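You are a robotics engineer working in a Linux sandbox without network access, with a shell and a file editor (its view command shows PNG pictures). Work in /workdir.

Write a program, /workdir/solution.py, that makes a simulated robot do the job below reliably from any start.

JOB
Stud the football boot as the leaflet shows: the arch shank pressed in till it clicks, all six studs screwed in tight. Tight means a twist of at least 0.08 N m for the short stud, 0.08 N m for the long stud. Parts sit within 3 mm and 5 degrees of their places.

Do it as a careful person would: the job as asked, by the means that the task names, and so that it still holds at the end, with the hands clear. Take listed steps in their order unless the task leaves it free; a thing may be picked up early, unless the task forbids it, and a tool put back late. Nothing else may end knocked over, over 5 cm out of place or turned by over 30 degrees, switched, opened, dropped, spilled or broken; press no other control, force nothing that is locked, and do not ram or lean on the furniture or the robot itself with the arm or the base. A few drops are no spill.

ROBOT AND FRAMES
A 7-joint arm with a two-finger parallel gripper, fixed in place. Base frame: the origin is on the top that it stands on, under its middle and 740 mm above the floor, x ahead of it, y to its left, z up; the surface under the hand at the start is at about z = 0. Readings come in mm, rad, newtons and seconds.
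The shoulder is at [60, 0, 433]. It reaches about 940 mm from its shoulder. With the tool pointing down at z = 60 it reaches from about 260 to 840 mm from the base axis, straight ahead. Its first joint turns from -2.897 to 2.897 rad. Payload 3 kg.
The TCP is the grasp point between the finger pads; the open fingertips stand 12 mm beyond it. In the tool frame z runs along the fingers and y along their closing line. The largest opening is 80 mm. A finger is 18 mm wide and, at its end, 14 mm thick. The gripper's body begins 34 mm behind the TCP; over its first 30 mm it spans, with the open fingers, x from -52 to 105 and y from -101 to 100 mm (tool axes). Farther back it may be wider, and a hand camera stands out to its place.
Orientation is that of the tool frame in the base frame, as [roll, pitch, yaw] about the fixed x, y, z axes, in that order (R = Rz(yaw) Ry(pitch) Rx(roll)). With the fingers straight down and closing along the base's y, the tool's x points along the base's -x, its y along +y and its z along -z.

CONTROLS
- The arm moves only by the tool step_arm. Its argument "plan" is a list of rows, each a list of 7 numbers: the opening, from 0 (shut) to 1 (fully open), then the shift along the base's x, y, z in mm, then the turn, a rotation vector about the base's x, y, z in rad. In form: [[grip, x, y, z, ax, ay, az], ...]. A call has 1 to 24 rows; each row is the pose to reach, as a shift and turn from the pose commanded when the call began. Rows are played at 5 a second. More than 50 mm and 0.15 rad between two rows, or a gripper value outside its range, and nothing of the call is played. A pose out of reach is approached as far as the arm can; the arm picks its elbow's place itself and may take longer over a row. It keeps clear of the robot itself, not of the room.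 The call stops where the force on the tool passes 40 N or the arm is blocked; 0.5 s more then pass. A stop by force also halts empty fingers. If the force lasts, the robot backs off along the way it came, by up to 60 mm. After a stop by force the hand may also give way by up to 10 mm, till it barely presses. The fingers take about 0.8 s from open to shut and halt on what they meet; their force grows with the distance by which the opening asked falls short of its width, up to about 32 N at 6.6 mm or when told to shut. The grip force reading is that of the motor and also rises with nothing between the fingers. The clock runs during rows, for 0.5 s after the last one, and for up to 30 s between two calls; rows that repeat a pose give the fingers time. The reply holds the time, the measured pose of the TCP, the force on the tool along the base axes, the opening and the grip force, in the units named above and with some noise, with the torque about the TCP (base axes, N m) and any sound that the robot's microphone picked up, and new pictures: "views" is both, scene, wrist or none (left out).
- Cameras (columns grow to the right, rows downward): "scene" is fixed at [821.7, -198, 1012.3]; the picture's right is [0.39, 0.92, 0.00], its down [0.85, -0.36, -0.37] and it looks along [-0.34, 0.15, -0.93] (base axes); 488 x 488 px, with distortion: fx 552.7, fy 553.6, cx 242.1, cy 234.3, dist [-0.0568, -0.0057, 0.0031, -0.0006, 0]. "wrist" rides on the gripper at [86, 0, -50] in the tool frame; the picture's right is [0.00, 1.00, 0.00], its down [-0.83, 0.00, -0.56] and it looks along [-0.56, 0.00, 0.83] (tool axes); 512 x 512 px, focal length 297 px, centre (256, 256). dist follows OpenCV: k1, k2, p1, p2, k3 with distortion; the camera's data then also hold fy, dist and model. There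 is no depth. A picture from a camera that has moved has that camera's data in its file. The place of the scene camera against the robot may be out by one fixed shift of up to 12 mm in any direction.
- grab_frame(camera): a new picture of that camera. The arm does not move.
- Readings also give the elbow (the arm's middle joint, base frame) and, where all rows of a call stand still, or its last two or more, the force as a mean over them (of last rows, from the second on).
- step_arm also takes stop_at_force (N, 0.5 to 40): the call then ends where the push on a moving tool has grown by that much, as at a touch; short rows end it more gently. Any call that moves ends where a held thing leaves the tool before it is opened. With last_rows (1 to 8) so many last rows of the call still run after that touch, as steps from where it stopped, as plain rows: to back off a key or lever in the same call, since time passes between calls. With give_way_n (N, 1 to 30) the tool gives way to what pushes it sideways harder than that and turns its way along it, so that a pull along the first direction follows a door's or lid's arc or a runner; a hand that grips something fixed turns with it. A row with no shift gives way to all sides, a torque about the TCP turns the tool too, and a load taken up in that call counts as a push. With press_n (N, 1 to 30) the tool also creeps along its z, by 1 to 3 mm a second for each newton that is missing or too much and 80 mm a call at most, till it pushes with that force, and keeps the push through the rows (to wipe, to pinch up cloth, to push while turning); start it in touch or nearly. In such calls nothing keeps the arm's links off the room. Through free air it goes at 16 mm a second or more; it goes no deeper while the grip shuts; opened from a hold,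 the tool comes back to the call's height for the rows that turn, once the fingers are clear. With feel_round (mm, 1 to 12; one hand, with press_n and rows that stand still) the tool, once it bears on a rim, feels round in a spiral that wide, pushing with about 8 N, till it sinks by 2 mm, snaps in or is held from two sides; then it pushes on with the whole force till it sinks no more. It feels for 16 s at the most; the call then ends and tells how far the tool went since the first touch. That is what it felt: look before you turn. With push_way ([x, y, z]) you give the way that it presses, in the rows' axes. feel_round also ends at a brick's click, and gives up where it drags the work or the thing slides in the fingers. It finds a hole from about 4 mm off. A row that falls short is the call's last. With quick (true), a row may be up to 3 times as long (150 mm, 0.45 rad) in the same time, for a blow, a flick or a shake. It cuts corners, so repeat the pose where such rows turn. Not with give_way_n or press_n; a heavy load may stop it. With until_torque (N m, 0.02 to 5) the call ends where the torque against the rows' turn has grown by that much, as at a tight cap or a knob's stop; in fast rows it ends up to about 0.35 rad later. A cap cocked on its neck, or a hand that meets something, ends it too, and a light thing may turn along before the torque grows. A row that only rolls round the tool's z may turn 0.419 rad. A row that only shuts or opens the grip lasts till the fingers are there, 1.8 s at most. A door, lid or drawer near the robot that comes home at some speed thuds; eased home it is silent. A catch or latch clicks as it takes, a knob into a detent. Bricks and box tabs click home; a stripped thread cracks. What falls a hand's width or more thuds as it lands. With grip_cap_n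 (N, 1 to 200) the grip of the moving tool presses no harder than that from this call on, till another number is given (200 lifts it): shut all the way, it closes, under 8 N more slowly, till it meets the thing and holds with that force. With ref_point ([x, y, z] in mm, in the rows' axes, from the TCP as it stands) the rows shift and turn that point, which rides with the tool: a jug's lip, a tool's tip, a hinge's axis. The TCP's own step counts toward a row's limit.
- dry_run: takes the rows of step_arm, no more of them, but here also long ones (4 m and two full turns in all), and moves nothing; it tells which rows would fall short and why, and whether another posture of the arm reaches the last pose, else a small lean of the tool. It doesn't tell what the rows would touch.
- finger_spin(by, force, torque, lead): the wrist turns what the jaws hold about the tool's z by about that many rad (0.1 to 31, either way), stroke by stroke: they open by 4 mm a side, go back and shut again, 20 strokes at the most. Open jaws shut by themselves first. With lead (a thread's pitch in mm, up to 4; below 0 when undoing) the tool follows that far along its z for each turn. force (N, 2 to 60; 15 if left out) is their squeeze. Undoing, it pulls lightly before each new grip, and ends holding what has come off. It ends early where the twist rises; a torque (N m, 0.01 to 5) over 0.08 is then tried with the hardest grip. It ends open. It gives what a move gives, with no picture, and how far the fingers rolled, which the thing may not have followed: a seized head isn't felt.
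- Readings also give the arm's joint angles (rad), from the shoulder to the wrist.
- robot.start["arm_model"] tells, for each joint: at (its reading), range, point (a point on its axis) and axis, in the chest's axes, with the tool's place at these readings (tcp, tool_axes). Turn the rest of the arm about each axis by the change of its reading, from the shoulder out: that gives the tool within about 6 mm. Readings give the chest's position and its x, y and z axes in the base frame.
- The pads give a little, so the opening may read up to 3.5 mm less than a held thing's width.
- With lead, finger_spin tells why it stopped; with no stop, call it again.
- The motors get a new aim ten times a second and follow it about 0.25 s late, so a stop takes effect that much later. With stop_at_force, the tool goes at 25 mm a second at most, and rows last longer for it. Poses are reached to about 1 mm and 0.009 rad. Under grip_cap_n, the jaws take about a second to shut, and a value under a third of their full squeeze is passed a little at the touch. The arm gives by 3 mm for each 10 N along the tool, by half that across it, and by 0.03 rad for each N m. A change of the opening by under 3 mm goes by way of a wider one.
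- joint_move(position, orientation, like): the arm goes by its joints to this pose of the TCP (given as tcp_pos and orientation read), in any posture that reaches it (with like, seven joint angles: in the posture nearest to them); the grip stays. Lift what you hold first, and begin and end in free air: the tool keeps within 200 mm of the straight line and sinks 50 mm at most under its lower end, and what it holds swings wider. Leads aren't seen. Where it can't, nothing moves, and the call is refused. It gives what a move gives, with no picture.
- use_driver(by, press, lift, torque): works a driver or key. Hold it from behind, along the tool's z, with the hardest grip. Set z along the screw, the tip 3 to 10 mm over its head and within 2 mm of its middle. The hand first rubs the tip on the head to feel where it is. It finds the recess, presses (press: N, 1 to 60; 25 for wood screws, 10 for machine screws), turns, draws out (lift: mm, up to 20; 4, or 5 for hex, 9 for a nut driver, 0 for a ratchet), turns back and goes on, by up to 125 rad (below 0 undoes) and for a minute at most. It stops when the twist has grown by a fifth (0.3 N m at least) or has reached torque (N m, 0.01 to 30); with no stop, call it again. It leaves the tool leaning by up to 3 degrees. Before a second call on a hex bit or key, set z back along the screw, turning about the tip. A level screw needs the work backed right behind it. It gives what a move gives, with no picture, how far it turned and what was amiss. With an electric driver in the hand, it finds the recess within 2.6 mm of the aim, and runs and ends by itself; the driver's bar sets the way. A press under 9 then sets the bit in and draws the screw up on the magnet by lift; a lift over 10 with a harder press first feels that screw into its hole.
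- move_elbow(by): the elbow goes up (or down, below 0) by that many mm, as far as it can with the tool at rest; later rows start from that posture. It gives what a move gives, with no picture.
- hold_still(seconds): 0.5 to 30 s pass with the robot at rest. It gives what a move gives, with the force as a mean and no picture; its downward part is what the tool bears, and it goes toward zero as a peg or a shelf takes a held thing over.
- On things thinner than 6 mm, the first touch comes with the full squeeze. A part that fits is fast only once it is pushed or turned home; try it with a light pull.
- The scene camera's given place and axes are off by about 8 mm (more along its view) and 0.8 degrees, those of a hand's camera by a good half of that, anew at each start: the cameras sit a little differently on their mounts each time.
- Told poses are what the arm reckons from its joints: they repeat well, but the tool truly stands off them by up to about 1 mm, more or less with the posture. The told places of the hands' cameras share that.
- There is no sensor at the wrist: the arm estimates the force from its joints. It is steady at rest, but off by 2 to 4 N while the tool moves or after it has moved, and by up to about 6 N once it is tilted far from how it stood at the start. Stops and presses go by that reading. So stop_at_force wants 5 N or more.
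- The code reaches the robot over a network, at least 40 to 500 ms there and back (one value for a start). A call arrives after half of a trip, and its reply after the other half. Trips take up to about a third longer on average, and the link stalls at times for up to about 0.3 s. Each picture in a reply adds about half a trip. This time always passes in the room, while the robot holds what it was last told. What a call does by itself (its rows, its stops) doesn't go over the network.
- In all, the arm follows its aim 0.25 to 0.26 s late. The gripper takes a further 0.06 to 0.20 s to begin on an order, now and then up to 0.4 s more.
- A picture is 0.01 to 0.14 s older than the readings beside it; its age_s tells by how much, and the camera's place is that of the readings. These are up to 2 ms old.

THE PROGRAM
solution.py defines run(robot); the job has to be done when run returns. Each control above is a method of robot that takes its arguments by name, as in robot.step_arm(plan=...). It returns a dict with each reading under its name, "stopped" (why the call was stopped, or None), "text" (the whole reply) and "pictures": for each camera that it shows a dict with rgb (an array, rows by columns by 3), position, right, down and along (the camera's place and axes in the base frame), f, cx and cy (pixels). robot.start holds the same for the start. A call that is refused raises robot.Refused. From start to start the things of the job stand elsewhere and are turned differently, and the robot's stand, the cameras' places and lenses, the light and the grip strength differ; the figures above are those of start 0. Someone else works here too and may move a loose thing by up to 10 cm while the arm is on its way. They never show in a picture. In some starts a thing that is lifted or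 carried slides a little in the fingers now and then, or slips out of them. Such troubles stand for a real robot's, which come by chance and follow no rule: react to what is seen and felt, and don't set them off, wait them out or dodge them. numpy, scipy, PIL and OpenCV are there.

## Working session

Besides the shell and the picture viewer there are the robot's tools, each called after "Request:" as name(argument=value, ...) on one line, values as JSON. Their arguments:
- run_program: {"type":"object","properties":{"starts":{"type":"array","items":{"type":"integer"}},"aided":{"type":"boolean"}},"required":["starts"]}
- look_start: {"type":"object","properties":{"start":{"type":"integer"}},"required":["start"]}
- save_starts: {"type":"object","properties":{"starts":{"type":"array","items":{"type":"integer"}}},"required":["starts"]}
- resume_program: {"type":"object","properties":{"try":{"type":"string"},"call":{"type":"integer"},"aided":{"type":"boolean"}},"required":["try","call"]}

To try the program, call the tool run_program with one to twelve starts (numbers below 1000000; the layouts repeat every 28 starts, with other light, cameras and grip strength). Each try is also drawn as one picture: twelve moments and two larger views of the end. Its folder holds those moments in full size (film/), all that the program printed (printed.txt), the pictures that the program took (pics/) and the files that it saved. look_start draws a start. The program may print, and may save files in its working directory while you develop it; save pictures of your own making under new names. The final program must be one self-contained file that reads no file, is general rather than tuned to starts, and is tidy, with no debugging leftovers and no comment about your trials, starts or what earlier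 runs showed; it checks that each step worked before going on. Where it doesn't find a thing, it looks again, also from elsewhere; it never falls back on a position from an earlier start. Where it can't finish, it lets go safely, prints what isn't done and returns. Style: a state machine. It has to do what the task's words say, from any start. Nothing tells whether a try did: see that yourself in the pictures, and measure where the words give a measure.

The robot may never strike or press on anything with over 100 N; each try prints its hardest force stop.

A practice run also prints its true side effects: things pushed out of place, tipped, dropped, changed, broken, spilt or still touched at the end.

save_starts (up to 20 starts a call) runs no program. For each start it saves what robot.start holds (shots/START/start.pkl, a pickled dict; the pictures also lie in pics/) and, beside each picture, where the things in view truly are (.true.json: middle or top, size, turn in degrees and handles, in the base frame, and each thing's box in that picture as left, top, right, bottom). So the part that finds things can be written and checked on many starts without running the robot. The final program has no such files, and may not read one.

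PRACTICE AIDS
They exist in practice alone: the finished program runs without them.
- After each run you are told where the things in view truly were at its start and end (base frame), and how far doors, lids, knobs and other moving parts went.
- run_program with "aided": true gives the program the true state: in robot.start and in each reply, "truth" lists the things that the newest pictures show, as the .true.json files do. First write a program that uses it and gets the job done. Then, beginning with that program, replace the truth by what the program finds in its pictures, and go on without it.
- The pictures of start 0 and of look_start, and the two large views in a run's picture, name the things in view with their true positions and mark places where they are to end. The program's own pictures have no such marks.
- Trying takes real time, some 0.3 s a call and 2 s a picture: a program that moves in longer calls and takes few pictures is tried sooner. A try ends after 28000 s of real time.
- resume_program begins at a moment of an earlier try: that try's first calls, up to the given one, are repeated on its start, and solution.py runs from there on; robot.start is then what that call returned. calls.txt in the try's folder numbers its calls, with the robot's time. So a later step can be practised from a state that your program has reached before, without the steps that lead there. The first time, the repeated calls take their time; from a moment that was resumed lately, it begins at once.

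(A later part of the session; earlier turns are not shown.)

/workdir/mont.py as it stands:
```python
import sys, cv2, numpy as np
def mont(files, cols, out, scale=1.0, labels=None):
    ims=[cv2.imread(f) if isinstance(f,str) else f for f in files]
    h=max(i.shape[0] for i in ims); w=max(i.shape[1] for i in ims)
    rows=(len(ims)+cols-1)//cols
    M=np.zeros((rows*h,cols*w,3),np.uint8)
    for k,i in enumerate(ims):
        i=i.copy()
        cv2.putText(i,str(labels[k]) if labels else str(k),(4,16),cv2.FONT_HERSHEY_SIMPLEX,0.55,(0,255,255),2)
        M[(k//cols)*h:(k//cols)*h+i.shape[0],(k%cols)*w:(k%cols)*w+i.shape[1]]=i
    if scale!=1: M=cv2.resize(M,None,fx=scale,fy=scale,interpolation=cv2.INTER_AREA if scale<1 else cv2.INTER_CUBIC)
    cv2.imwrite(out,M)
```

View /workdir/tmp/sc0.png

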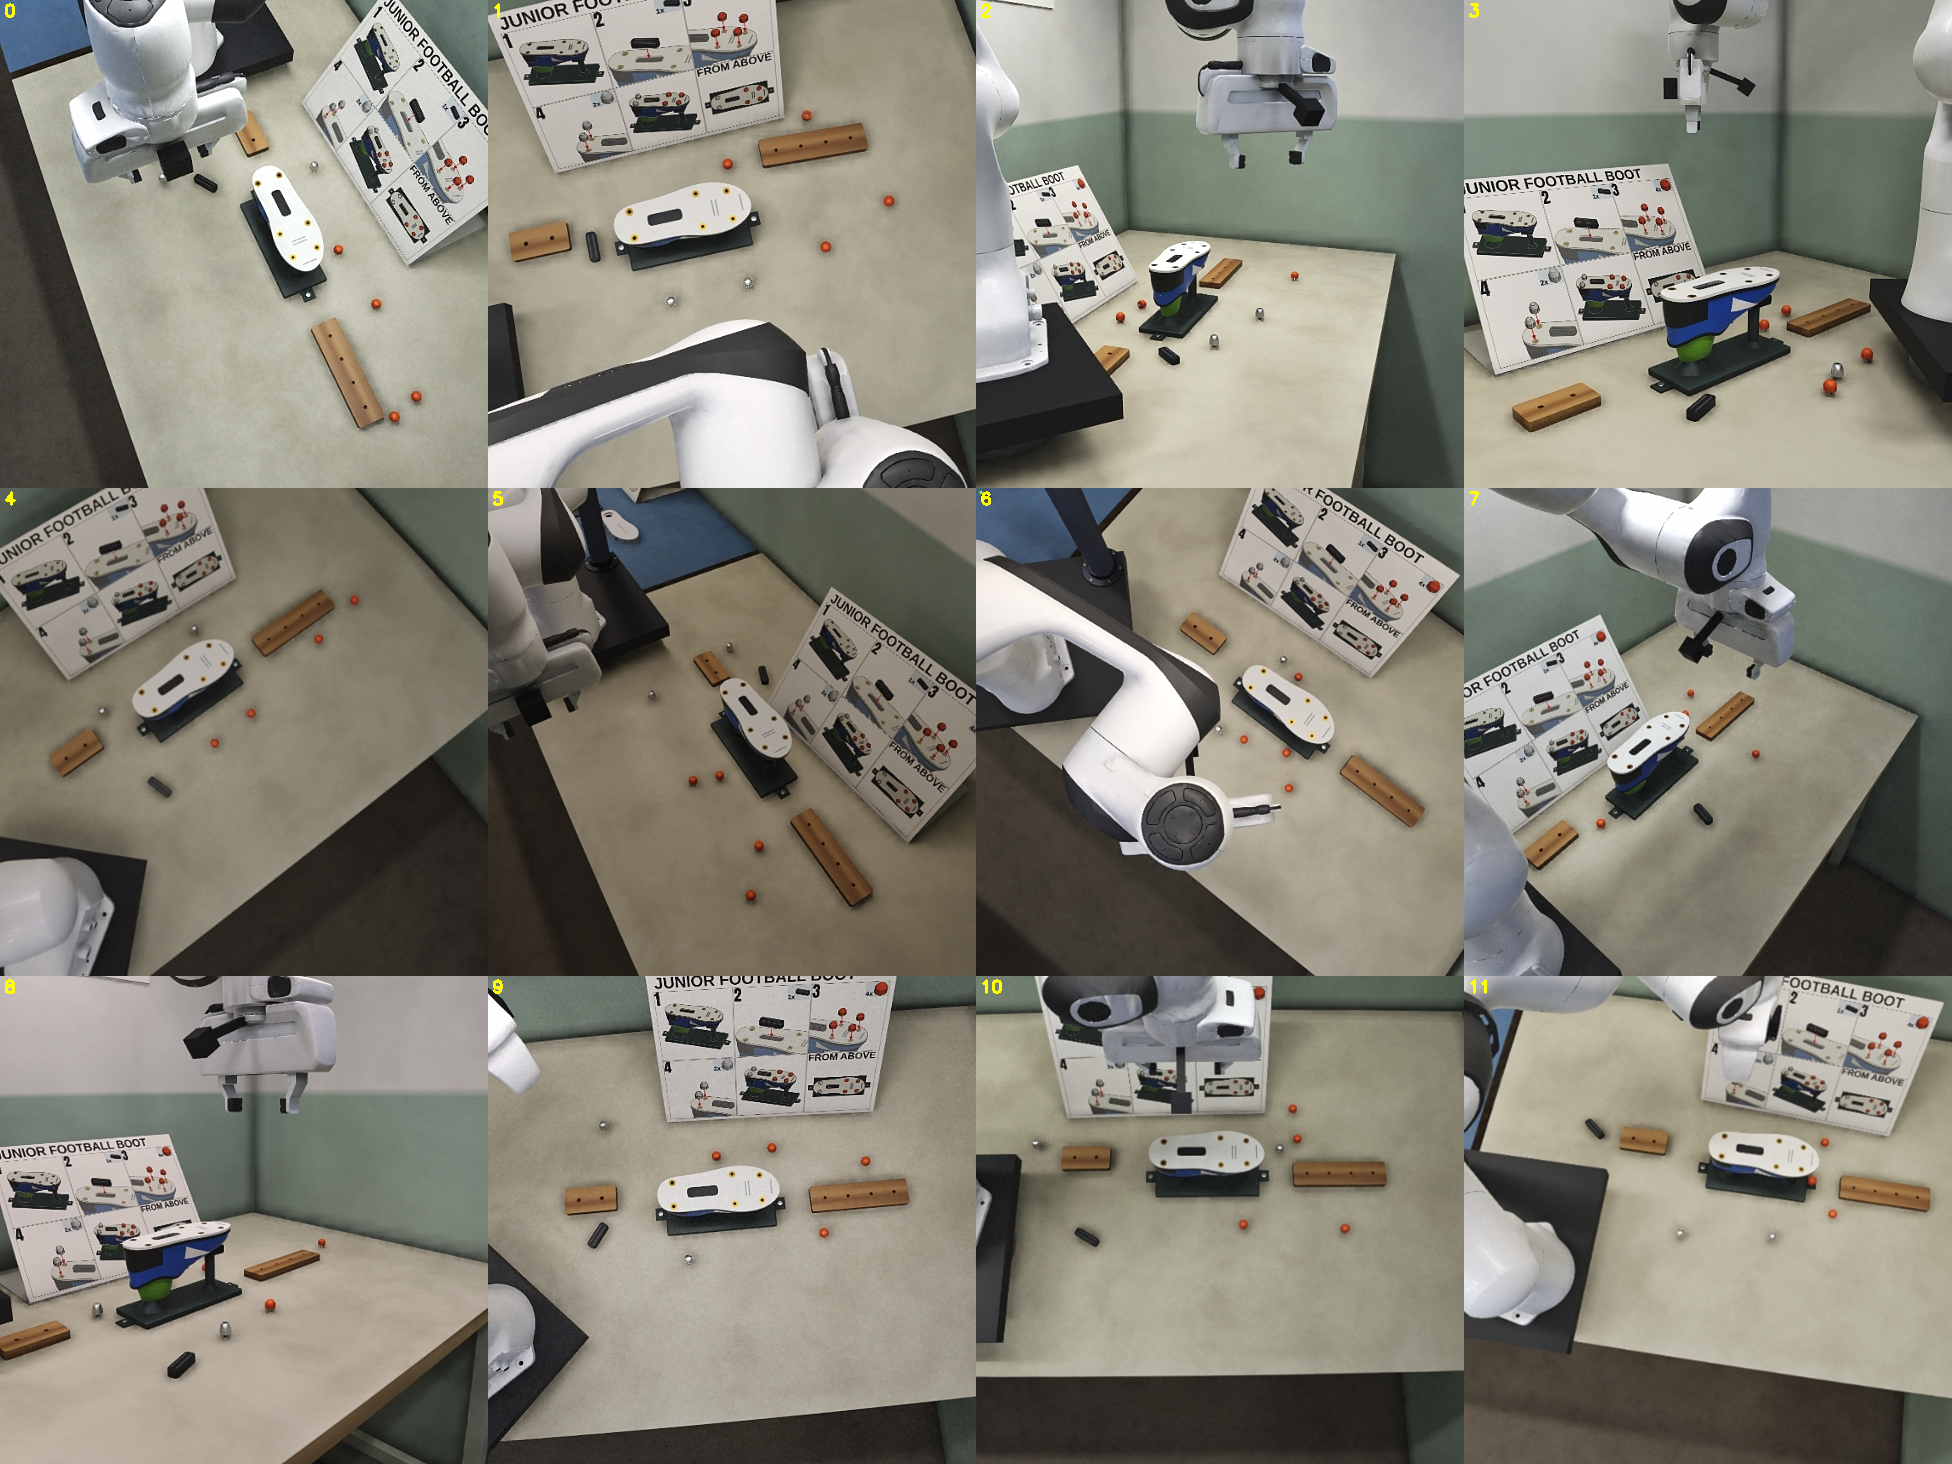

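View /workdir/tmp/sc12.png

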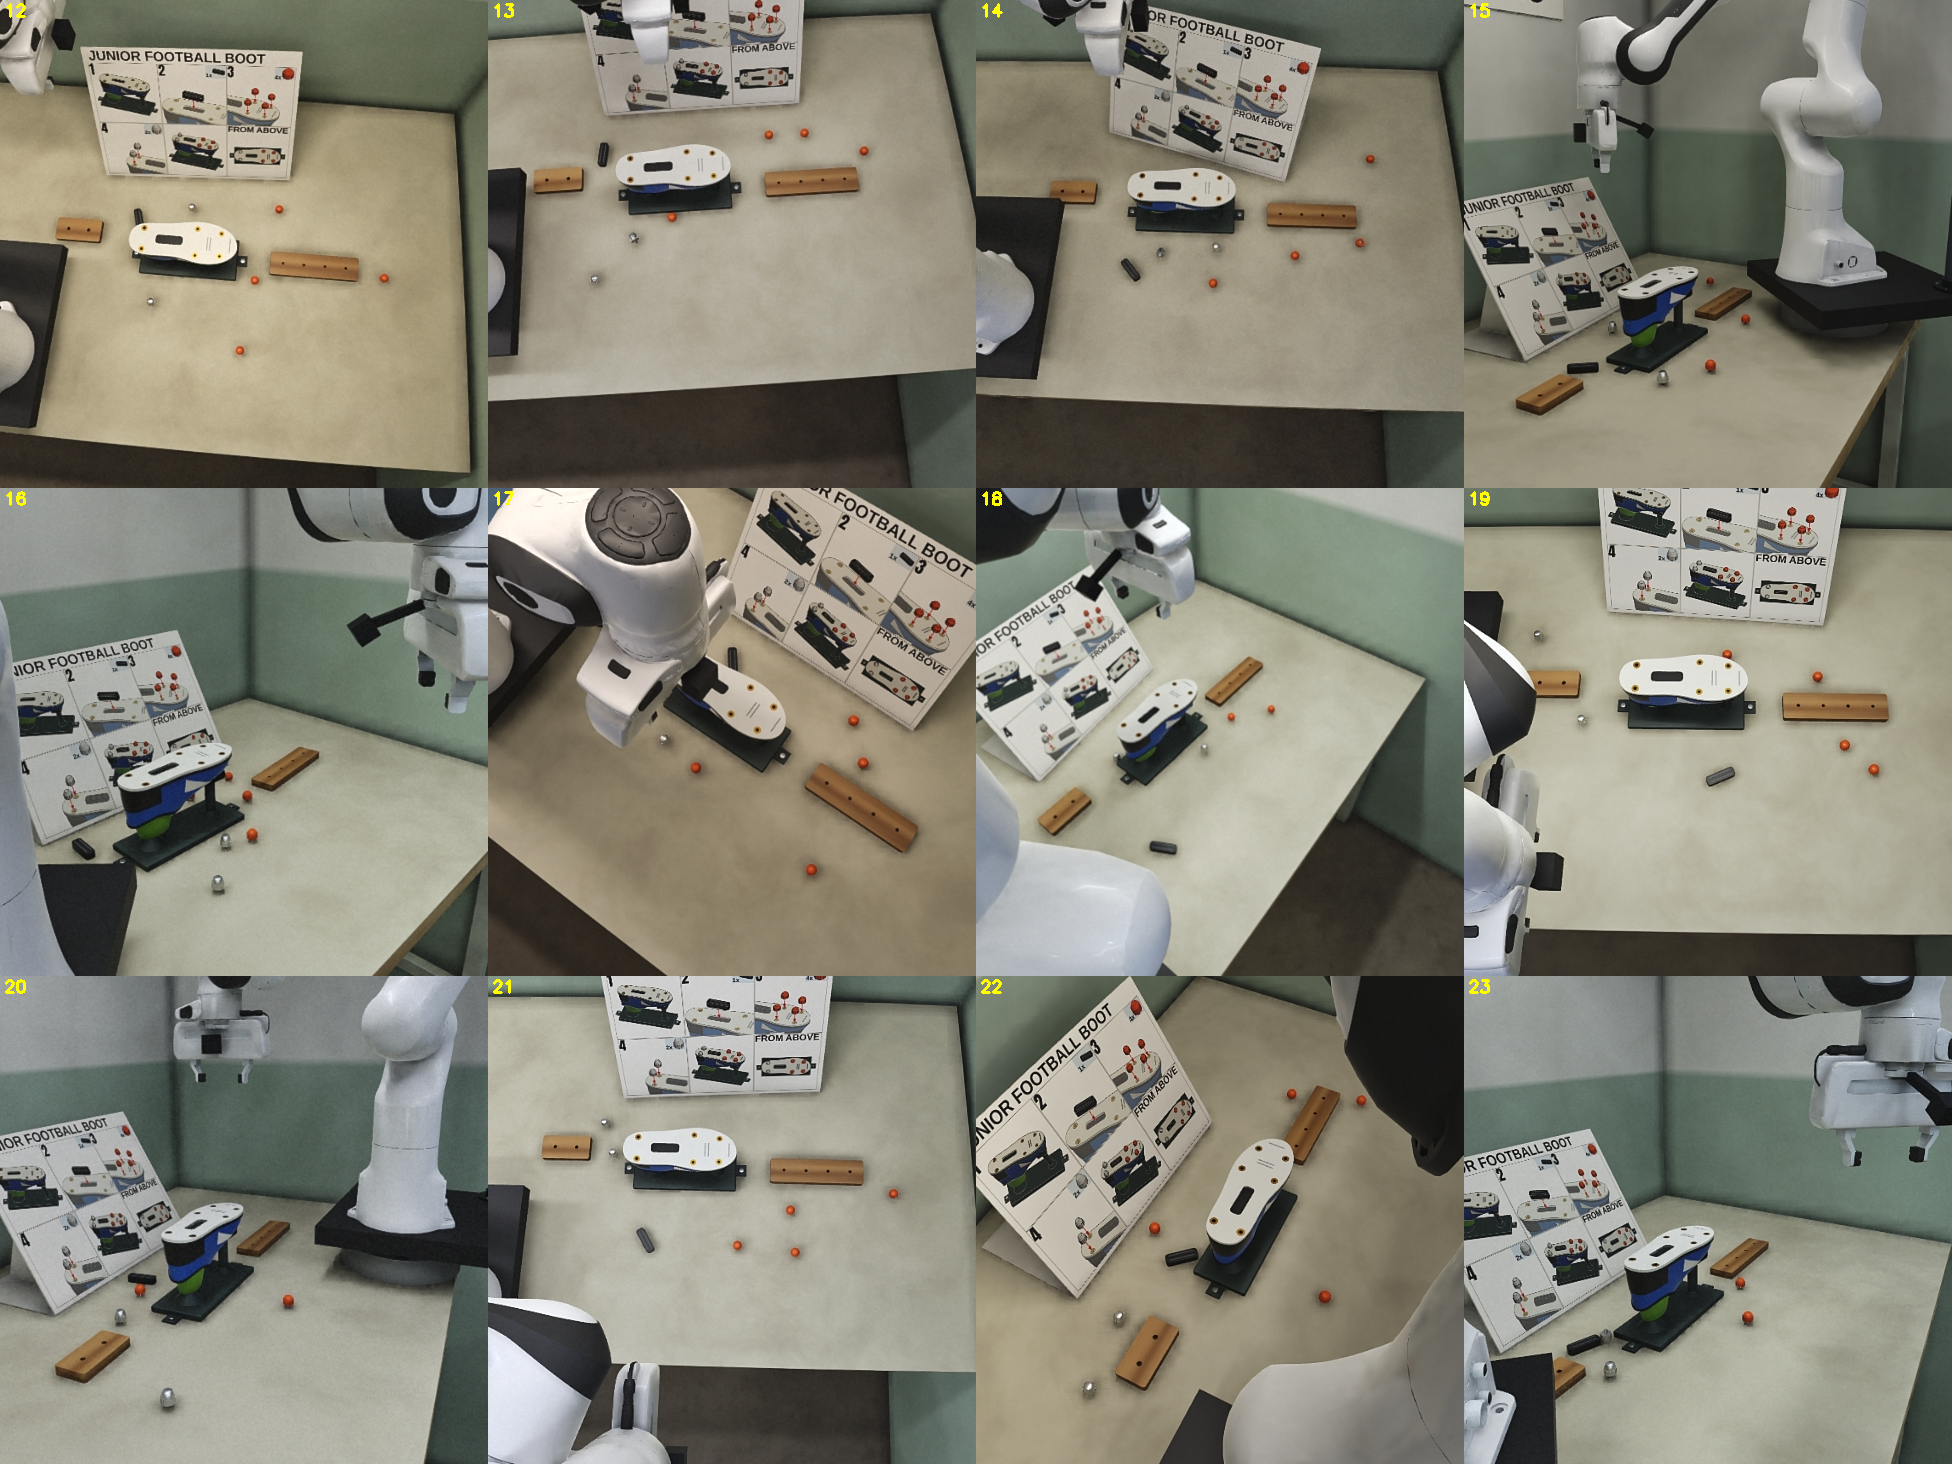

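Request:
save_starts(starts=[28,29,30,31,36,39,41,42,49,51])

```text
shots/28: start.pkl, pics/000_scene.true.json, pics/000_wrist.true.json
shots/29: start.pkl, pics/000_scene.true.json, pics/000_wrist.true.json
shots/30: start.pkl, pics/000_scene.true.json, pics/000_wrist.true.json
shots/31: start.pkl, pics/000_scene.true.json, pics/000_wrist.true.json
shots/36: start.pkl, pics/000_scene.true.json, pics/000_wrist.true.json
shots/39: start.pkl, pics/000_scene.true.json, pics/000_wrist.true.json
shots/41: start.pkl, pics/000_scene.true.json, pics/000_wrist.true.json
shots/42: start.pkl, pics/000_scene.true.json, pics/000_wrist.true.json
shots/49: start.pkl, pics/000_scene.true.json, pics/000_wrist.true.json
shots/51: start.pkl, pics/000_scene.true.json, pics/000_wrist.true.json
```

```bash
cd /workdir && cat > explib.py <<'E'
import numpy as np, pickle, cv2, time
from scipy.spatial.transform import Rotation as Rot
np.set_printoptions(precision=2, suppress=True, linewidth=160)
def Rz(a): return Rot.from_euler('z', a).as_matrix()
def Ry(a): return Rot.from_euler('y', a).as_matrix()
def Rx(a): return Rot.from_euler('x', a).as_matrix()
DOWN = np.diag([-1., 1., -1.])
def tool(yaw, pitch=0., roll=0.):
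    return Rz(yaw) @ DOWN @ Ry(pitch) @ Rx(roll)
class X:
    def __init__(s, robot):
        s.r = robot; s.last = robot.start; s.g = 1.0; s.n = 0; s.log = []
    @property
    def p(s): return np.array(s.last['tcp_pos'], float)
    @property
    def R(s): return Rot.from_euler('xyz', s.last['orientation']).as_matrix()
    def call(s, name, show=False, **k):
        o = getattr(s.r, name)(**k)
        if 'tcp_pos' in o: s.last = o
        if show or o.get('stopped'): print('>>', name, {a: b for a, b in k.items() if a != 'plan'}, '\n', o['text'])
        return o
    def go(s, p, R=None, g=None, step=40., ang=0.13, show=False, hold=0, **k):
        if g is not None: s.g = g
        R = s.R if R is None else R
        while True:
            d = np.array(p, float) - s.p; w = Rot.from_matrix(R @ s.R.T).as_rotvec()
            n = int(max(1, np.ceil(np.linalg.norm(d) / step), np.ceil(np.linalg.norm(w) / ang)))
            rows = [[s.g, *(d * i / n), *(w * i / n)] for i in range(1, n + 1)]
            rows += [rows[-1]] * hold
            o = s.call('step_arm', show=show, plan=[[float(v) for v in r] for r in rows[:24]], **k)
            if n <= 24 or o['stopped']: return o
    def grip(s, g, n=2, show=False, **k):
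        s.g = g
        return s.call('step_arm', show=show, plan=[[g, 0, 0, 0, 0, 0, 0]] * n, **k)
    def snap(s, name, cam='wrist'):
        o = s.r.grab_frame(camera=cam)
        pic = o['pictures'][cam]
        s.log.append(dict(name=name, pic=pic, p=s.p, R=s.R, q=s.last['joint angles'], w=s.last['gripper_width'], truth=o.get('truth'), keys=list(o)))
        pickle.dump(s.log, open('log.pkl', 'wb'))
        return pic
    def look(s, target, dist, yaw, pitch=0., name='v', **k):
        R = tool(yaw, pitch)
        cam = np.array([86, 0, -50.]); along = np.array([-0.5623, 0, 0.8269])
        p = np.array(target, float) - R @ (cam + along * dist)
        s.go(p, R, hold=1, **k)
        return s.snap(name)
E
cat > e1.py <<'E'
def run(robot):
    x = X(robot)
    print(robot.start.keys())
    x.go([464, -100, 400], tool(0), show=True)
    B = [470, 45, 110]
    x.look(B, 330, 0, 0.5, 'boot_far')
    x.look(B, 220, 0, 0.5, 'boot')
    x.look(B, 220, 1.2, 0.0, 'boot')
    x.look(B, 220, 0, 0.0, 'boot')
    x.look(B, 220, -1.2, 0.0, 'boot')
    x.look(B, 220, -2.2, 0.0, 'boot')
    x.look([430, 45, 110], 150, -1.57, 0.0, 'boot')
    x.look([430, 45, 110], 150, 0, 0.0, 'boot')
    x.look([520, 45, 110], 150, 0, 0.0, 'boot')
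    x.go(x.p + [0, 0, 150])
    x.look([480, 290, 130], 330, 1.57, -0.3, 'leaflet')
    x.go([420, -100, 330], tool(1.57))
    x.look([470, 45, 60], 280, 1.57, -0.5, 'bootside')
    x.go([330, -120, 250], tool(0))
    x.look([313, -53, 6], 170, -0.5, 0, 'shank')
    x.look([270, -129, 11], 130, -1, 0, 'long')
    x.go([400, -120, 250], tool(0))
    x.go([600, -100, 250], tool(0))
    x.go([673, 142, 250], tool(0))
    x.go([673, 142, 40], tool(0)); x.snap('short')
    x.go([673, 142, 250], tool(0), show=True)
    print(robot.dry_run(plan=[[1, 200, 0, -200, 0, 0, 0]])['text'])
    print(robot.dry_run(plan=[[1, 20, 0, -20, 0, 0, 0]]))
E
cat explib.py e1.py > solution.py
python3 -c "
import json,pickle,numpy as np
for s in (28,29,30,31,36,39,41,42,49,51):
    d=pickle.load(open(f'shots/{s}/start.pkl','rb'))
    T={}
    for c in ('scene','wrist'):
        for t in json.load(open(f'shots/{s}/pics/000_{c}.true.json'))['things']:
            T[tuple(t['centre'])]=t
    print(s,d['tcp_pos'],d['pictures']['scene']['position'], d['pictures']['wrist']['f'], [(t['name'][:7],t['centre'],t['tilt']) for t in T.values()])
" 2>&1 | cut -c1-420
```

```text
28 [463.1, 302.9, 417.6] [ 371.4 -365.8 1321. ] 297.3 [('arch sh', [313.0, -53.0, 6.0], 0), ('short s', [848.0, 127.0, 10.0], 0), ('short s', [673.0, 142.0, 10.0], 0), ('short s', [862.0, 75.0, 10.0], 0), ('short s', [549.0, 126.0, 10.0], 0), ('long st', [270.0, -129.0, 11.0], 0), ('long st', [368.0, 165.0, 11.0], 0), ('leaflet', [416.0, 319.0, 133.0], 0)]
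29 [373.3, 415.1, 328.6] [808.9  44.5 969.8] 297.3 [('arch sh', [277.0, 296.0, 6.0], 0), ('short s', [693.0, 450.0, 10.0], 180), ('short s', [533.0, 390.0, 10.0], 0), ('short s', [792.0, 263.0, 10.0], 0), ('short s', [664.0, 209.0, 10.0], 0), ('long st', [389.0, 175.0, 11.0], 0), ('long st', [521.0, 179.0, 11.0], 0), ('leaflet', [440.0, 546.0, 133.0], 0), ('short o', [190.0, 325.0, 7.0], 0)]
30 [54.6, -509.0, 328.8] [-510.5  -24.9  347.9] 297.3 [('arch sh', [60.0, -296.0, 6.0], 0), ('short s', [251.0, -273.0, 10.0], 0), ('short s', [302.0, -335.0, 9.0], 90), ('short s', [316.0, -722.0, 10.0], 0), ('long st', [69.0, -387.0, 11.0], 0), ('long st', [144.0, -525.0, 11.0], 0)]
31 [404.6, -98.6, 389.9] [482.2 751.4 540.1] 297.3 [('arch sh', [410.0, 123.0, 6.0], 0), ('short s', [241.0, 70.0, 10.0], 0), ('short s', [317.0, -151.0, 10.0], 0), ('short s', [168.0, -36.0, 10.0], 0), ('short s', [272.0, -226.0, 10.0], 0), ('long st', [223.0, 25.0, 11.0], 0), ('long st', [450.0, -130.0, 11.0], 0), ('leaflet', [616.0, -166.0, 133.0], 0)]
36 [531.3, 73.7, 363.3] [ -60.  -568.9 1195.4] 297.3 [('arch sh', [303.0, -289.0, 6.0], 0), ('short s', [576.0, -22.0, 10.0], 0), ('short s', [480.0, -21.0, 10.0], 0), ('short s', [526.0, -245.0, 10.0], 0), ('short s', [885.0, -83.0, 10.0], 0), ('long st', [309.0, -57.0, 11.0], 0), ('long st', [408.0, -261.0, 11.0], 0), ('leaflet', [457.0, 161.0, 133.0], 0), ('long oa', [710.0, -115.0, 7.0], 0)]
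39 [545.8, 35.5, 411.9] [ 562.9   12.3 1038.5] 297.3 [('short s', [554.0, 286.0, 17.0], 0), ('short s', [603.0, 222.0, 10.0], 0), ('short s', [480.0, 375.0, 10.0], 0), ('short s', [575.0, 380.0, 10.0], 0), ('long st', [485.0, 155.0, 11.0], 0)]
41 [337.1, 335.5, 312.5] [ 555.1 -191.4 1378.9] 297.3 [('arch sh', [282.0, 277.0, 6.0], 0), ('short s', [707.0, 295.0, 10.0], 0), ('short s', [423.0, 127.0, 10.0], 0), ('short s', [632.0, 296.0, 10.0], 0), ('short s', [827.0, 246.0, 10.0], 0), ('long st', [346.0, 89.0, 9.0], 90), ('long st', [270.0, 11.0, 11.0], 0), ('leaflet', [494.0, 466.0, 133.0], 0), ('short o', [190.0, 225.0, 7.0], 0)]
42 [443.6, 133.6, 348.1] [ 397.2 -632.   698. ] 297.3 [('arch sh', [284.0, 102.0, 6.0], 0), ('short s', [759.0, 177.0, 10.0], 180), ('short s', [455.0, 78.0, 10.0], 0), ('short s', [622.0, 143.0, 10.0], 0), ('short s', [796.0, 378.0, 10.0], 0), ('long st', [344.0, 140.0, 9.0], 113), ('long st', [458.0, 156.0, 11.0], 0), ('long oa', [660.0, 235.0, 7.0], 0), ('leaflet', [429.0, 467.0, 133.0], 0)]
49 [165.9, 395.1, 336.9] [ 279.9  -29.9 1028.5] 297.3 [('arch sh', [367.0, 134.0, 6.0], 0), ('short s', [551.0, 128.0, 10.0], 0), ('short s', [665.0, 117.0, 10.0], 0), ('short s', [866.0, 242.0, 10.0], 0), ('short s', [656.0, 202.0, 10.0], 0), ('long st', [267.0, 381.0, 11.0], 0), ('long st', [290.0, 315.0, 11.0], 0), ('short o', [190.0, 325.0, 7.0], 0), ('leaflet', [505.0, 549.0, 133.0], 0)]
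51 [325.3, -391.4, 318.5] [-421.7 -256.4  385. ] 297.3 [('arch sh', [309.0, -170.0, 6.0], 0), ('short s', [313.0, -435.0, 10.0], 0), ('short s', [438.0, -466.0, 10.0], 0), ('long st', [227.0, -201.0, 11.0], 0), ('long st', [318.0, -204.0, 11.0], 180), ('long oa', [562.0, -512.0, 7.0], 0), ('leaflet', [539.0, -122.0, 133.0], 0), ('short o', [223.0, -117.0, 7.0], 0)]
```

Request:
run_program(starts=[0], aided=true)

```text
start 0: the program ran to its end; ended at 60 s after 38 calls; force stops 0; side effects: none; picture: runs/005_start0/film.png
truly, at the start (base frame, mm): arch shank middle [313.0, -53.0, 6.0], turned -146.0 degrees; short stud middle [848.0, 127.0, 10.0], turned 32.0 degrees; short stud middle [673.0, 142.0, 10.0], turned -156.0 degrees; short stud middle [862.0, 75.0, 10.0], turned 132.0 degrees; short stud middle [549.0, 126.0, 10.0], turned 105.0 degrees; long stud middle [270.0, -129.0, 11.0], turned -33.0 degrees; long stud middle [368.0, 165.0, 11.0], turned 110.0 degrees
truly, at the end (base frame, mm): arch shank middle [313.0, -53.0, 6.0], turned -146.0 degrees; short stud middle [848.0, 127.0, 10.0], turned 32.0 degrees; short stud middle [673.0, 142.0, 10.0], turned -156.0 degrees; short stud middle [862.0, 75.0, 10.0], turned 132.0 degrees; short stud middle [549.0, 126.0, 10.0], turned 105.0 degrees; long stud middle [270.0, -129.0, 11.0], turned -33.0 degrees; long stud middle [368.0, 165.0, 11.0], turned 110.0 degrees; long oak holder middle [760.0, 35.0, 7.0], turned 0.0 degrees; leaflet middle [416.0, 319.0, 133.0], turned 3.0 degrees
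'contact_force', 'moment', 'gripper_width', 'grip_force', 'joint angles', 'elbow', 'chest position', 'chest axes', 'truth', 'pictures', 'arm_model'])
>> step_arm {} 
 clock: 1.1
tcp_pos: [463.3, -100.0, 399.7]
orientation: [-3.14, 0.0, 3.141]
contact_force: [1.2, -2.6, 0.7]
moment: [0.16, 0.21, 0.06]
gripper_width: 79.9
grip_force: 0.0
joint angles: [-0.159, -0.365, -0.08, 2.539, -0.037, 0.963, -0.213]
elbow: [24.1, -1.0, 758.1]
joints allow a turn about the tool's z of: [2.443, -4.189]
chest position: [0.1, -0.1, 433.0]
chest axes: [[1.0, 0.0, 0.0], [0.0, 1.0, 0.0], [0.0, 0.0, 1.0]]
>> step_arm {} 
 clock: 59.3
tcp_pos: [672.5, 141.7, 249.8]
orientation: [-3.14, 0.007, 3.138]
contact_force: [1.5, -2.0, 1.4]
moment: [0.11, 0.26, 0.05]
gripper_width: 79.9
grip_force: 0.1
joint angles: [-2.028, -0.775, 2.138, 1.868, 0.801, 0.958, -0.255]
elbow: [234.0, 196.1, 628.1]
joints allow a turn about the tool's z of: [2.443, -3.665]
chest position: [0.1, -0.1, 433.0]
chest axes: [[1.0, 0.0, 0.0], [0.0, 1.0, 0.0], [0.0, 0.0, 1.0]]
would fall short: row 1 (row 1: the arm is stretched; short by 46.0 mm and 0.0 rad; no clear posture reaches the last pose from here)
{'stopped': None, 'text': 'every row is in reach', 'every row is in reach': '', 'truth': [{'name': 'arch shank', 'centre': [313.0, -53.0, 6.0], 'size': [52.0, 17.0, 12.0], 'yaw': -146.0, 'tilt': 0, 'foot_top_z': [0.0, 12.0]}, {'name': 'short stud', 'centre': [848.0, 127.0, 10.0], 'size': [18.0, 18.0, 20.0], 'yaw': 32.0, 'tilt': 0, 'foot_top_z': [0.0, 20.0]}, {'name': 'short stud', 'centre': [673.0, 142.0, 10.0], 'size': [18.0, 18.0, 20.0], 'yaw': -156.0, 'tilt': 0, 'foot_top_z': [0.0, 20.0]}, {'name': 'short stud', 'centre': [862.0, 75.0, 10.0], 'size': [18.0, 18.0, 20.0], 'yaw': 132.0, 'tilt': 0, 'foot_top_z': [0.0, 20.0]},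 {'name': 'short stud', 'centre': [549.0, 126.0, 10.0], 'size': [18.0, 18.0, 20.0], 'yaw': 105.0, 'tilt': 0, 'foot_top_z': [0.0, 20.0]}, {'name': 'long stud', 'centre': [270.0, -129.0, 11.0], 'size': [18.0, 18.0, 22.0], 'yaw': -33.0, 'tilt': 0, 'foot_top_z': [0.0, 23.0]}, {'name': 'long stud', 'centre': [368.0, 165.0, 11.0], 'size': [18.0, 18.0, 22.0], 'yaw': 110.0, 'tilt': 0, 'foot_top_z': [0.0, 23.0]}, {'name': 'long oak holder', 'centre': [760.0, 35.0, 7.0], 'size': [190.0, 50.0, 14.0], 'yaw': 0.0, 'tilt': 0, 'foot_top_z': [0.0, 14.0]}, {'name': 'leaflet', 'centre': [416.0, 319.0, 133.0], 'size': [420.0, 193.0, 265.0], 'yaw': 3.0, 'tilt': 0, 'foot_top_z': [0.0, 265.0]}], 'pictures': {}}
```

```bash
cd /workdir && ls runs/005_start0 runs/005_start0/pics; cat runs/005_start0/calls.txt | cut -c1-160 | head -20; python3 -c "
import pickle
from mont import *
L=pickle.load(open('runs/005_start0/log.pkl','rb'))
for l in L: print(l['name'],l['p'],l['q'])
mont([l['pic']['rgb'][...,::-1].copy() for l in L[:9]],3,'tmp/a.png')
mont([l['pic']['rgb'][...,::-1].copy() for l in L[9:]],3,'tmp/b.png')
"
```

```text
runs/005_start0:
calls.txt
film
film.png
log.pkl
pics
printed.txt
solution.py

runs/005_start0/pics:
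000_scene.json
000_scene.png
000_wrist.json
000_wrist.png
003_wrist.json
003_wrist.png
005_wrist.json
005_wrist.png
008_wrist.json
008_wrist.png
011_wrist.json
011_wrist.png
013_wrist.json
013_wrist.png
016_wrist.json
016_wrist.png
018_wrist.json
018_wrist.png
021_wrist.json
021_wrist.png
023_wrist.json
023_wrist.png
027_wrist.json
027_wrist.png
030_wrist.json
030_wrist.png
034_wrist.json
034_wrist.png
037_wrist.json
037_wrist.png
043_wrist.json
043_wrist.png
1 1.1 s step_arm
2 2.9 s step_arm
3 3.1 s grab_frame
4 4.9 s step_arm
5 5.2 s grab_frame
6 8.3 s step_arm
7 8.6 s grab_frame
8 11.7 s step_arm
9 11.9 s grab_frame
10 15.1 s step_arm
11 15.4 s grab_frame
12 20.3 s step_arm
13 20.6 s grab_frame
14 22.7 s step_arm
15 23.0 s grab_frame
16 26.7 s step_arm
17 27.0 s grab_frame
18 28.7 s step_arm
19 29.0 s grab_frame
20 30.7 s step_arm
boot_far [490.1  46.2 353.4] [-0.016, 0.052, 0.105, 2.171, 0.04, 1.419, 0.073]
boot [500.2  43.7 243.6] [-0.014, 0.262, 0.098, 2.211, 0.023, 1.169, 0.075]
boot [456.3   9.9 242.2] [-0.061, -0.07, 0.091, 2.742, 0.009, 0.464, -1.182]
boot [432.1  44.9 241.6] [-0.093, -0.127, 0.227, 2.81, 0.065, 0.449, 0.077]
boot [456.9  80.5 242.6] [-0.145, -0.052, 0.353, 2.714, 0.054, 0.473, 1.36]
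boot [491.8  75.2 241.8] [-1.4, -0.787, 1.655, 2.513, 1.091, 0.922, 1.625]
boot [430.   43.4 183.8] [-1.457, -0.634, 1.817, 2.697, 1.208, 0.658, 0.864]
boot [431.9  45.  184.2] [-1.606, -0.374, 1.923, 2.728, 0.922, 0.445, -0.529]
boot [521.4  45.2 183.3] [-1.887, -0.567, 2.098, 2.442, 0.939, 0.613, -0.552]
leaflet [480.2 129.5 313.7] [-0.719, -0.255, 0.958, 2.578, 0.744, 0.784, -1.897]
bootside [ 470.1 -104.   185.9] [-1.061, 0.302, 0.668, 2.508, 0.454, 0.646, -2.367]
shank [305.6 -47.9  96.5] [-2.211, -0.518, 2.477, 2.827, 1.873, 0.328, -1.061]
long [ 276.6 -140.3   68.9] [-2.423, -0.757, 2.377, 2.773, 1.969, 0.545, -0.916]
short [673.  142.2  39.3] [-2.253, -1.141, 2.452, 1.698, 1.068, 0.721, -0.384]
```

View /workdir/tmp/a.png

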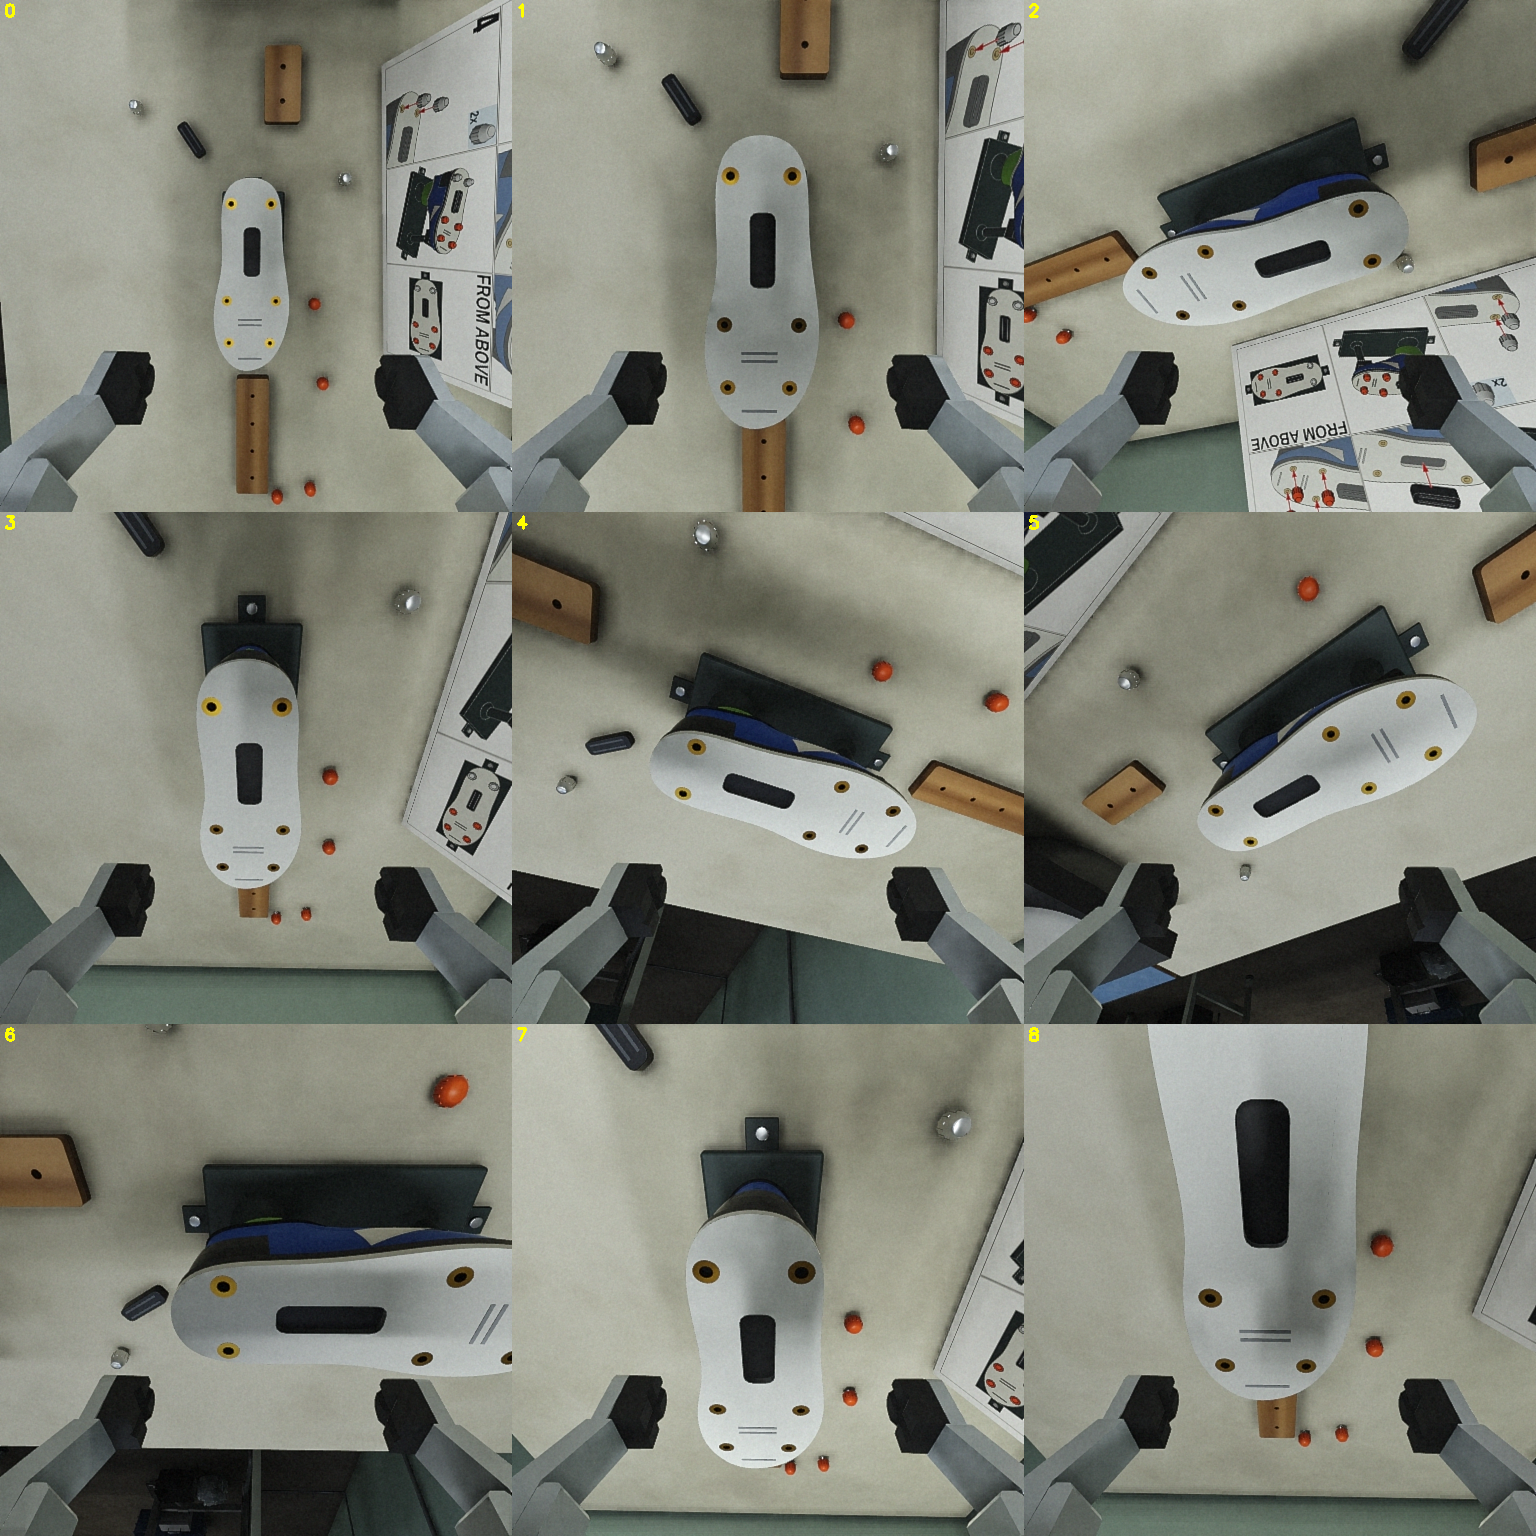

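View /workdir/tmp/b.png

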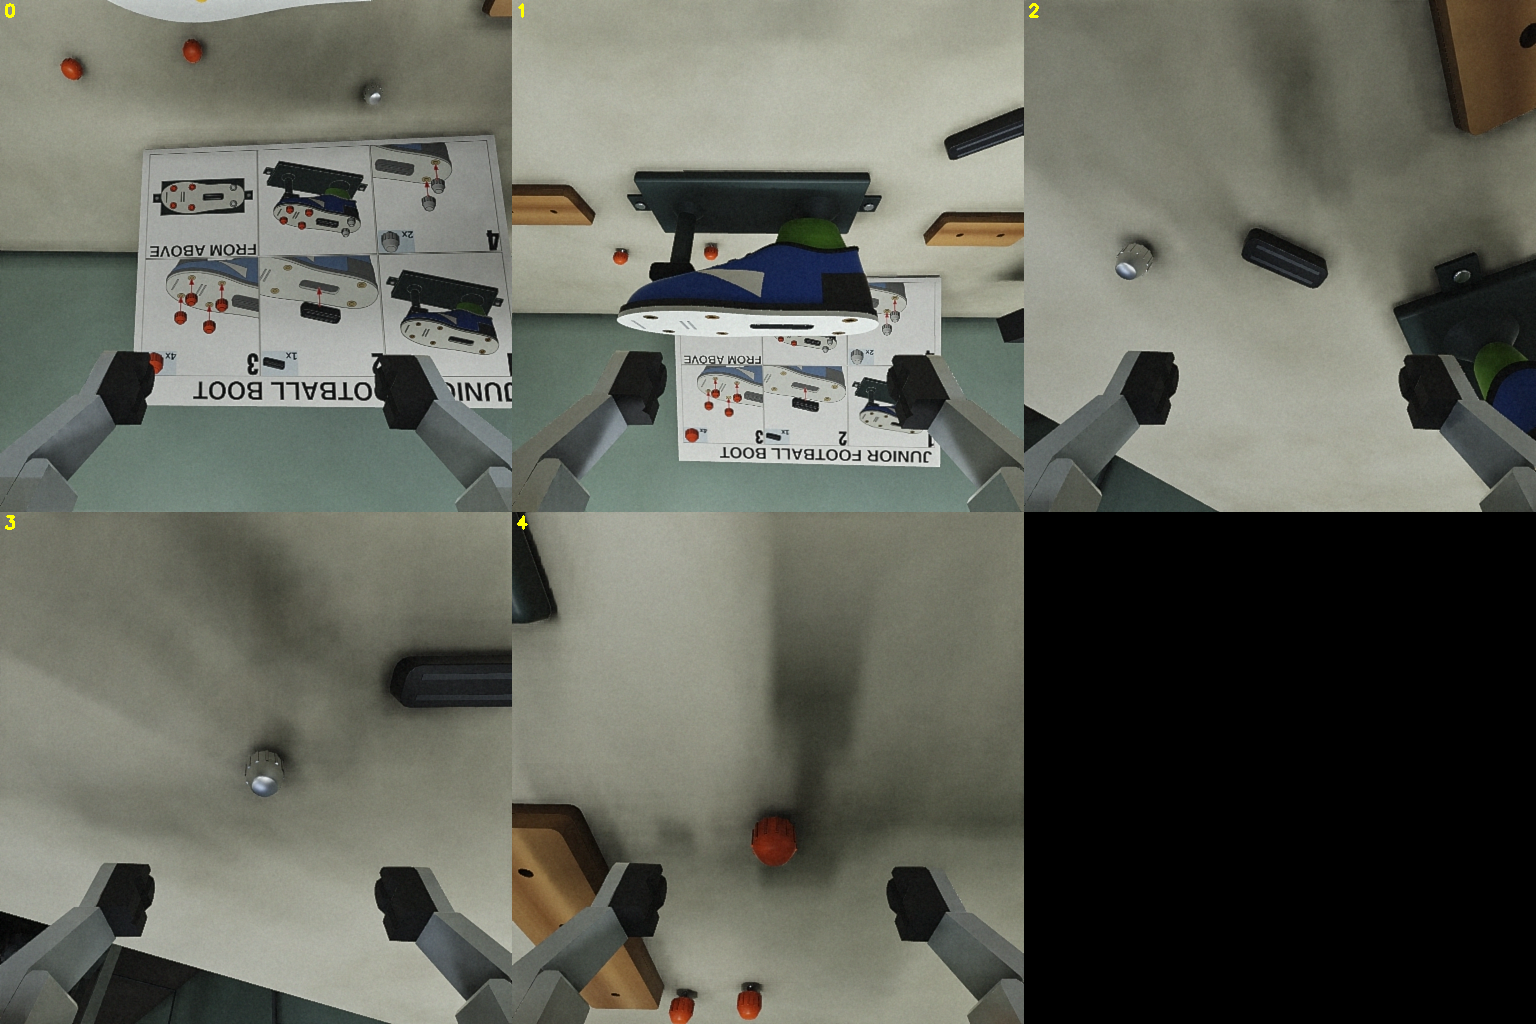

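```bash
cd /workdir && cat > ba0.py <<'E'
import pickle, numpy as np, cv2
from scipy.optimize import least_squares
from scipy.spatial.transform import Rotation as Rot
np.set_printoptions(precision=3, suppress=True, linewidth=160)
L=pickle.load(open('runs/005_start0/log.pkl','rb'))
approx={0:[(231,204),(271,204),(226,301),(276,301),(229,343),(269,343)],
1:[(730,176),(792,176),(724,325),(798,325),(727,388),(789,388)],
2:[(1358,208),(1372,261),(1205,252),(1239,306),(1149,273),(1183,315)],
3:[(211,707),(282,707),(216,830),(283,830),(222,867),(273,868)],
4:[(683,793),(696,746),(809,835),(841,787),(861,849),(893,811)],
5:[(1250,842),(1215,811),(1369,788),(1331,734),(1432,753),(1405,700)],
6:[(228,1351),(223,1286),(422,1359),(460,1277),None,None],
7:[(705,1272),(801,1272),(717,1409),(801,1410),(726,1447),(788,1448)],
8:[None,None,(1210,1298),(1323,1299),(1224,1365),(1305,1366)]}
def refine(rgb,u,v):
    b=rgb[...,2].astype(np.float32)
    r=20
    u0,v0=max(u-r,0),max(v-r,0)
    P=b[v0:v+r+1,u0:u+r+1]
    bg=np.percentile(P,70)
    m=(P<bg*0.62).astype(np.uint8)
    n,lab=cv2.connectedComponents(m)
    k=lab[v-v0,u-u0]
    mm=(lab==k).astype(np.uint8)
    ys,xs=np.nonzero(mm)
    return xs.mean()+u0, ys.mean()+v0, len(xs)
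obs=[]
for i,a in approx.items():
    for k,uv in enumerate(a):
        if uv is None: continue
        u,v,A=refine(L[i]['pic']['rgb'],uv[0]%512,uv[1]%512)
        obs.append((i,k,u,v,A))
for l in L[:9]:
    p=l['pic']; Rc=np.array([p['right'],p['down'],p['along']]).T
    print(l['R'].T@(p['position']-l['p']), (l['R'].T@Rc).ravel(), p['age_s'])
def proj(p,X,c):
    Rc=np.array([p['right'],p['down'],p['along']]).T
    x=Rot.from_rotvec(c[3:6]).as_matrix().T@(Rc.T@(X-p['position'])-c[:3])
    r2=(x[0]**2+x[1]**2)/x[2]**2
    return np.array([p['cx'],p['cy']])-0.5+p['f']*(1+c[6])*(1+c[7]*r2)*x[:2]/x[2]
for free in (6,7,8):
    def res(z):
        c=np.zeros(8); c[:free]=z[18:]
        return np.concatenate([proj(L[i]['pic'],z[3*k:3*k+3],c)-(u,v) for i,k,u,v,A in obs])
    z0=np.r_[np.tile([470,45,110.],6),np.zeros(free)]
    s=least_squares(res,z0)
    print(free,'rms',np.sqrt(np.mean(s.fun**2)),s.x[18:]); print(s.x[:18].reshape(6,3))
print(s.fun.reshape(-1,2).T)
pickle.dump(s.x,open('tmp/ba0.pkl','wb'))
E
python3 ba0.py; python3 -c "
import pickle
from mont import *
L=pickle.load(open('runs/005_start0/log.pkl','rb'))
def c(i,u,v,r,rot=True):
    a=L[i]['pic']['rgb'][max(v-r,0):v+r,u-r:u+r,::-1]
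    a=cv2.resize(a,None,fx=240/r,fy=240/r,interpolation=cv2.INTER_CUBIC)
    a=(255*(a/255.)**0.7).astype(np.uint8)
    return a[::-1,::-1].copy() if rot else a
mont([c(12,264,262,40),c(13,262,330,40),c(13,205,470,50),c(11,260,258,50),c(8,238,150,85),c(7,194,248,25),c(10,160,255,60),c(9,300,300,60)],4,'tmp/a.png')
"
```

```text
[ 86.763  -0.59  -49.969] [-0.    -0.827 -0.563  1.    -0.002  0.002 -0.003 -0.563  0.827] 0.047
[ 87.007   0.359 -50.057] [ 0.001 -0.826 -0.564  1.     0.001  0.001 -0.    -0.564  0.826] 0.019
[ 86.438   0.498 -50.304] [ 0.001 -0.827 -0.562  1.    -0.     0.001 -0.001 -0.562  0.827] 0.036
[ 86.649   0.022 -50.508] [ 0.001 -0.827 -0.562  1.    -0.     0.002 -0.001 -0.562  0.827] 0.018
[ 86.448  -0.8   -50.472] [ 0.002 -0.828 -0.561  1.     0.001  0.002 -0.001 -0.561  0.828] 0.021
[ 85.801  -0.547 -50.2  ] [ 0.001 -0.827 -0.562  1.     0.001  0.     0.    -0.562  0.827] 0.044
[ 86.199  -0.302 -50.446] [-0.    -0.828 -0.561  1.     0.    -0.001  0.001 -0.561  0.828] 0.045
[ 87.001  -0.081 -50.226] [ 0.    -0.827 -0.563  1.     0.     0.001 -0.    -0.563  0.827] 0.037
[ 86.604   0.032 -50.754] [ 0.001 -0.826 -0.564  1.     0.     0.001 -0.001 -0.564  0.826] 0.023
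6 rms 0.14382493175132335 [-2.015 -1.535 -6.316  0.001 -0.014 -0.009]
[[411.041  13.665 128.26 ]
 [411.004  55.928 128.304]
 [515.487   8.802 128.338]
 [515.427  62.022 128.402]
 [562.709  10.827 128.255]
 [562.55   56.027 128.352]]
7 rms 0.13945604825480054 [-2.043 -1.4   -5.907  0.002 -0.014 -0.009 -0.003]
[[411.011  13.652 128.371]
 [410.972  55.929 128.417]
 [515.538   8.773 128.411]
 [515.448  62.025 128.487]
 [562.812  10.799 128.333]
 [562.632  56.045 128.444]]
8 rms 0.1388316318914067 [-2.041 -1.383 -5.713  0.002 -0.014 -0.009 -0.004 -0.003]
[[411.04   13.67  128.364]
 [410.998  55.917 128.412]
 [515.522   8.801 128.418]
 [515.431  62.018 128.486]
 [562.796  10.818 128.338]
 [562.605  56.049 128.449]]
[[ 0.104 -0.15   0.057 -0.118  0.128 -0.056 -0.09  -0.088 -0.137 -0.193 -0.1   -0.163 -0.027  0.208  0.043  0.193  0.178  0.193  0.217 -0.039  0.11   0.005
  -0.009  0.007 -0.039  0.151 -0.203 -0.153 -0.237 -0.306  0.033 -0.005  0.164  0.095  0.206  0.084 -0.076 -0.054 -0.159 -0.137 -0.035 -0.072  0.073  0.006
   0.049 -0.03   0.106  0.084  0.069  0.085]
 [-0.067 -0.148  0.152  0.146  0.094  0.22   0.035  0.046 -0.002 -0.111 -0.132 -0.187 -0.129  0.118 -0.082  0.022 -0.094  0.019 -0.174 -0.085 -0.189 -0.068
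  -0.236 -0.287  0.176  0.019  0.154  0.165  0.178  0.054 -0.039 -0.131 -0.076 -0.229 -0.174 -0.262 -0.089 -0.088 -0.067 -0.136  0.192  0.136  0.248  0.23
   0.205  0.212  0.036  0.127  0.074  0.208]]
```

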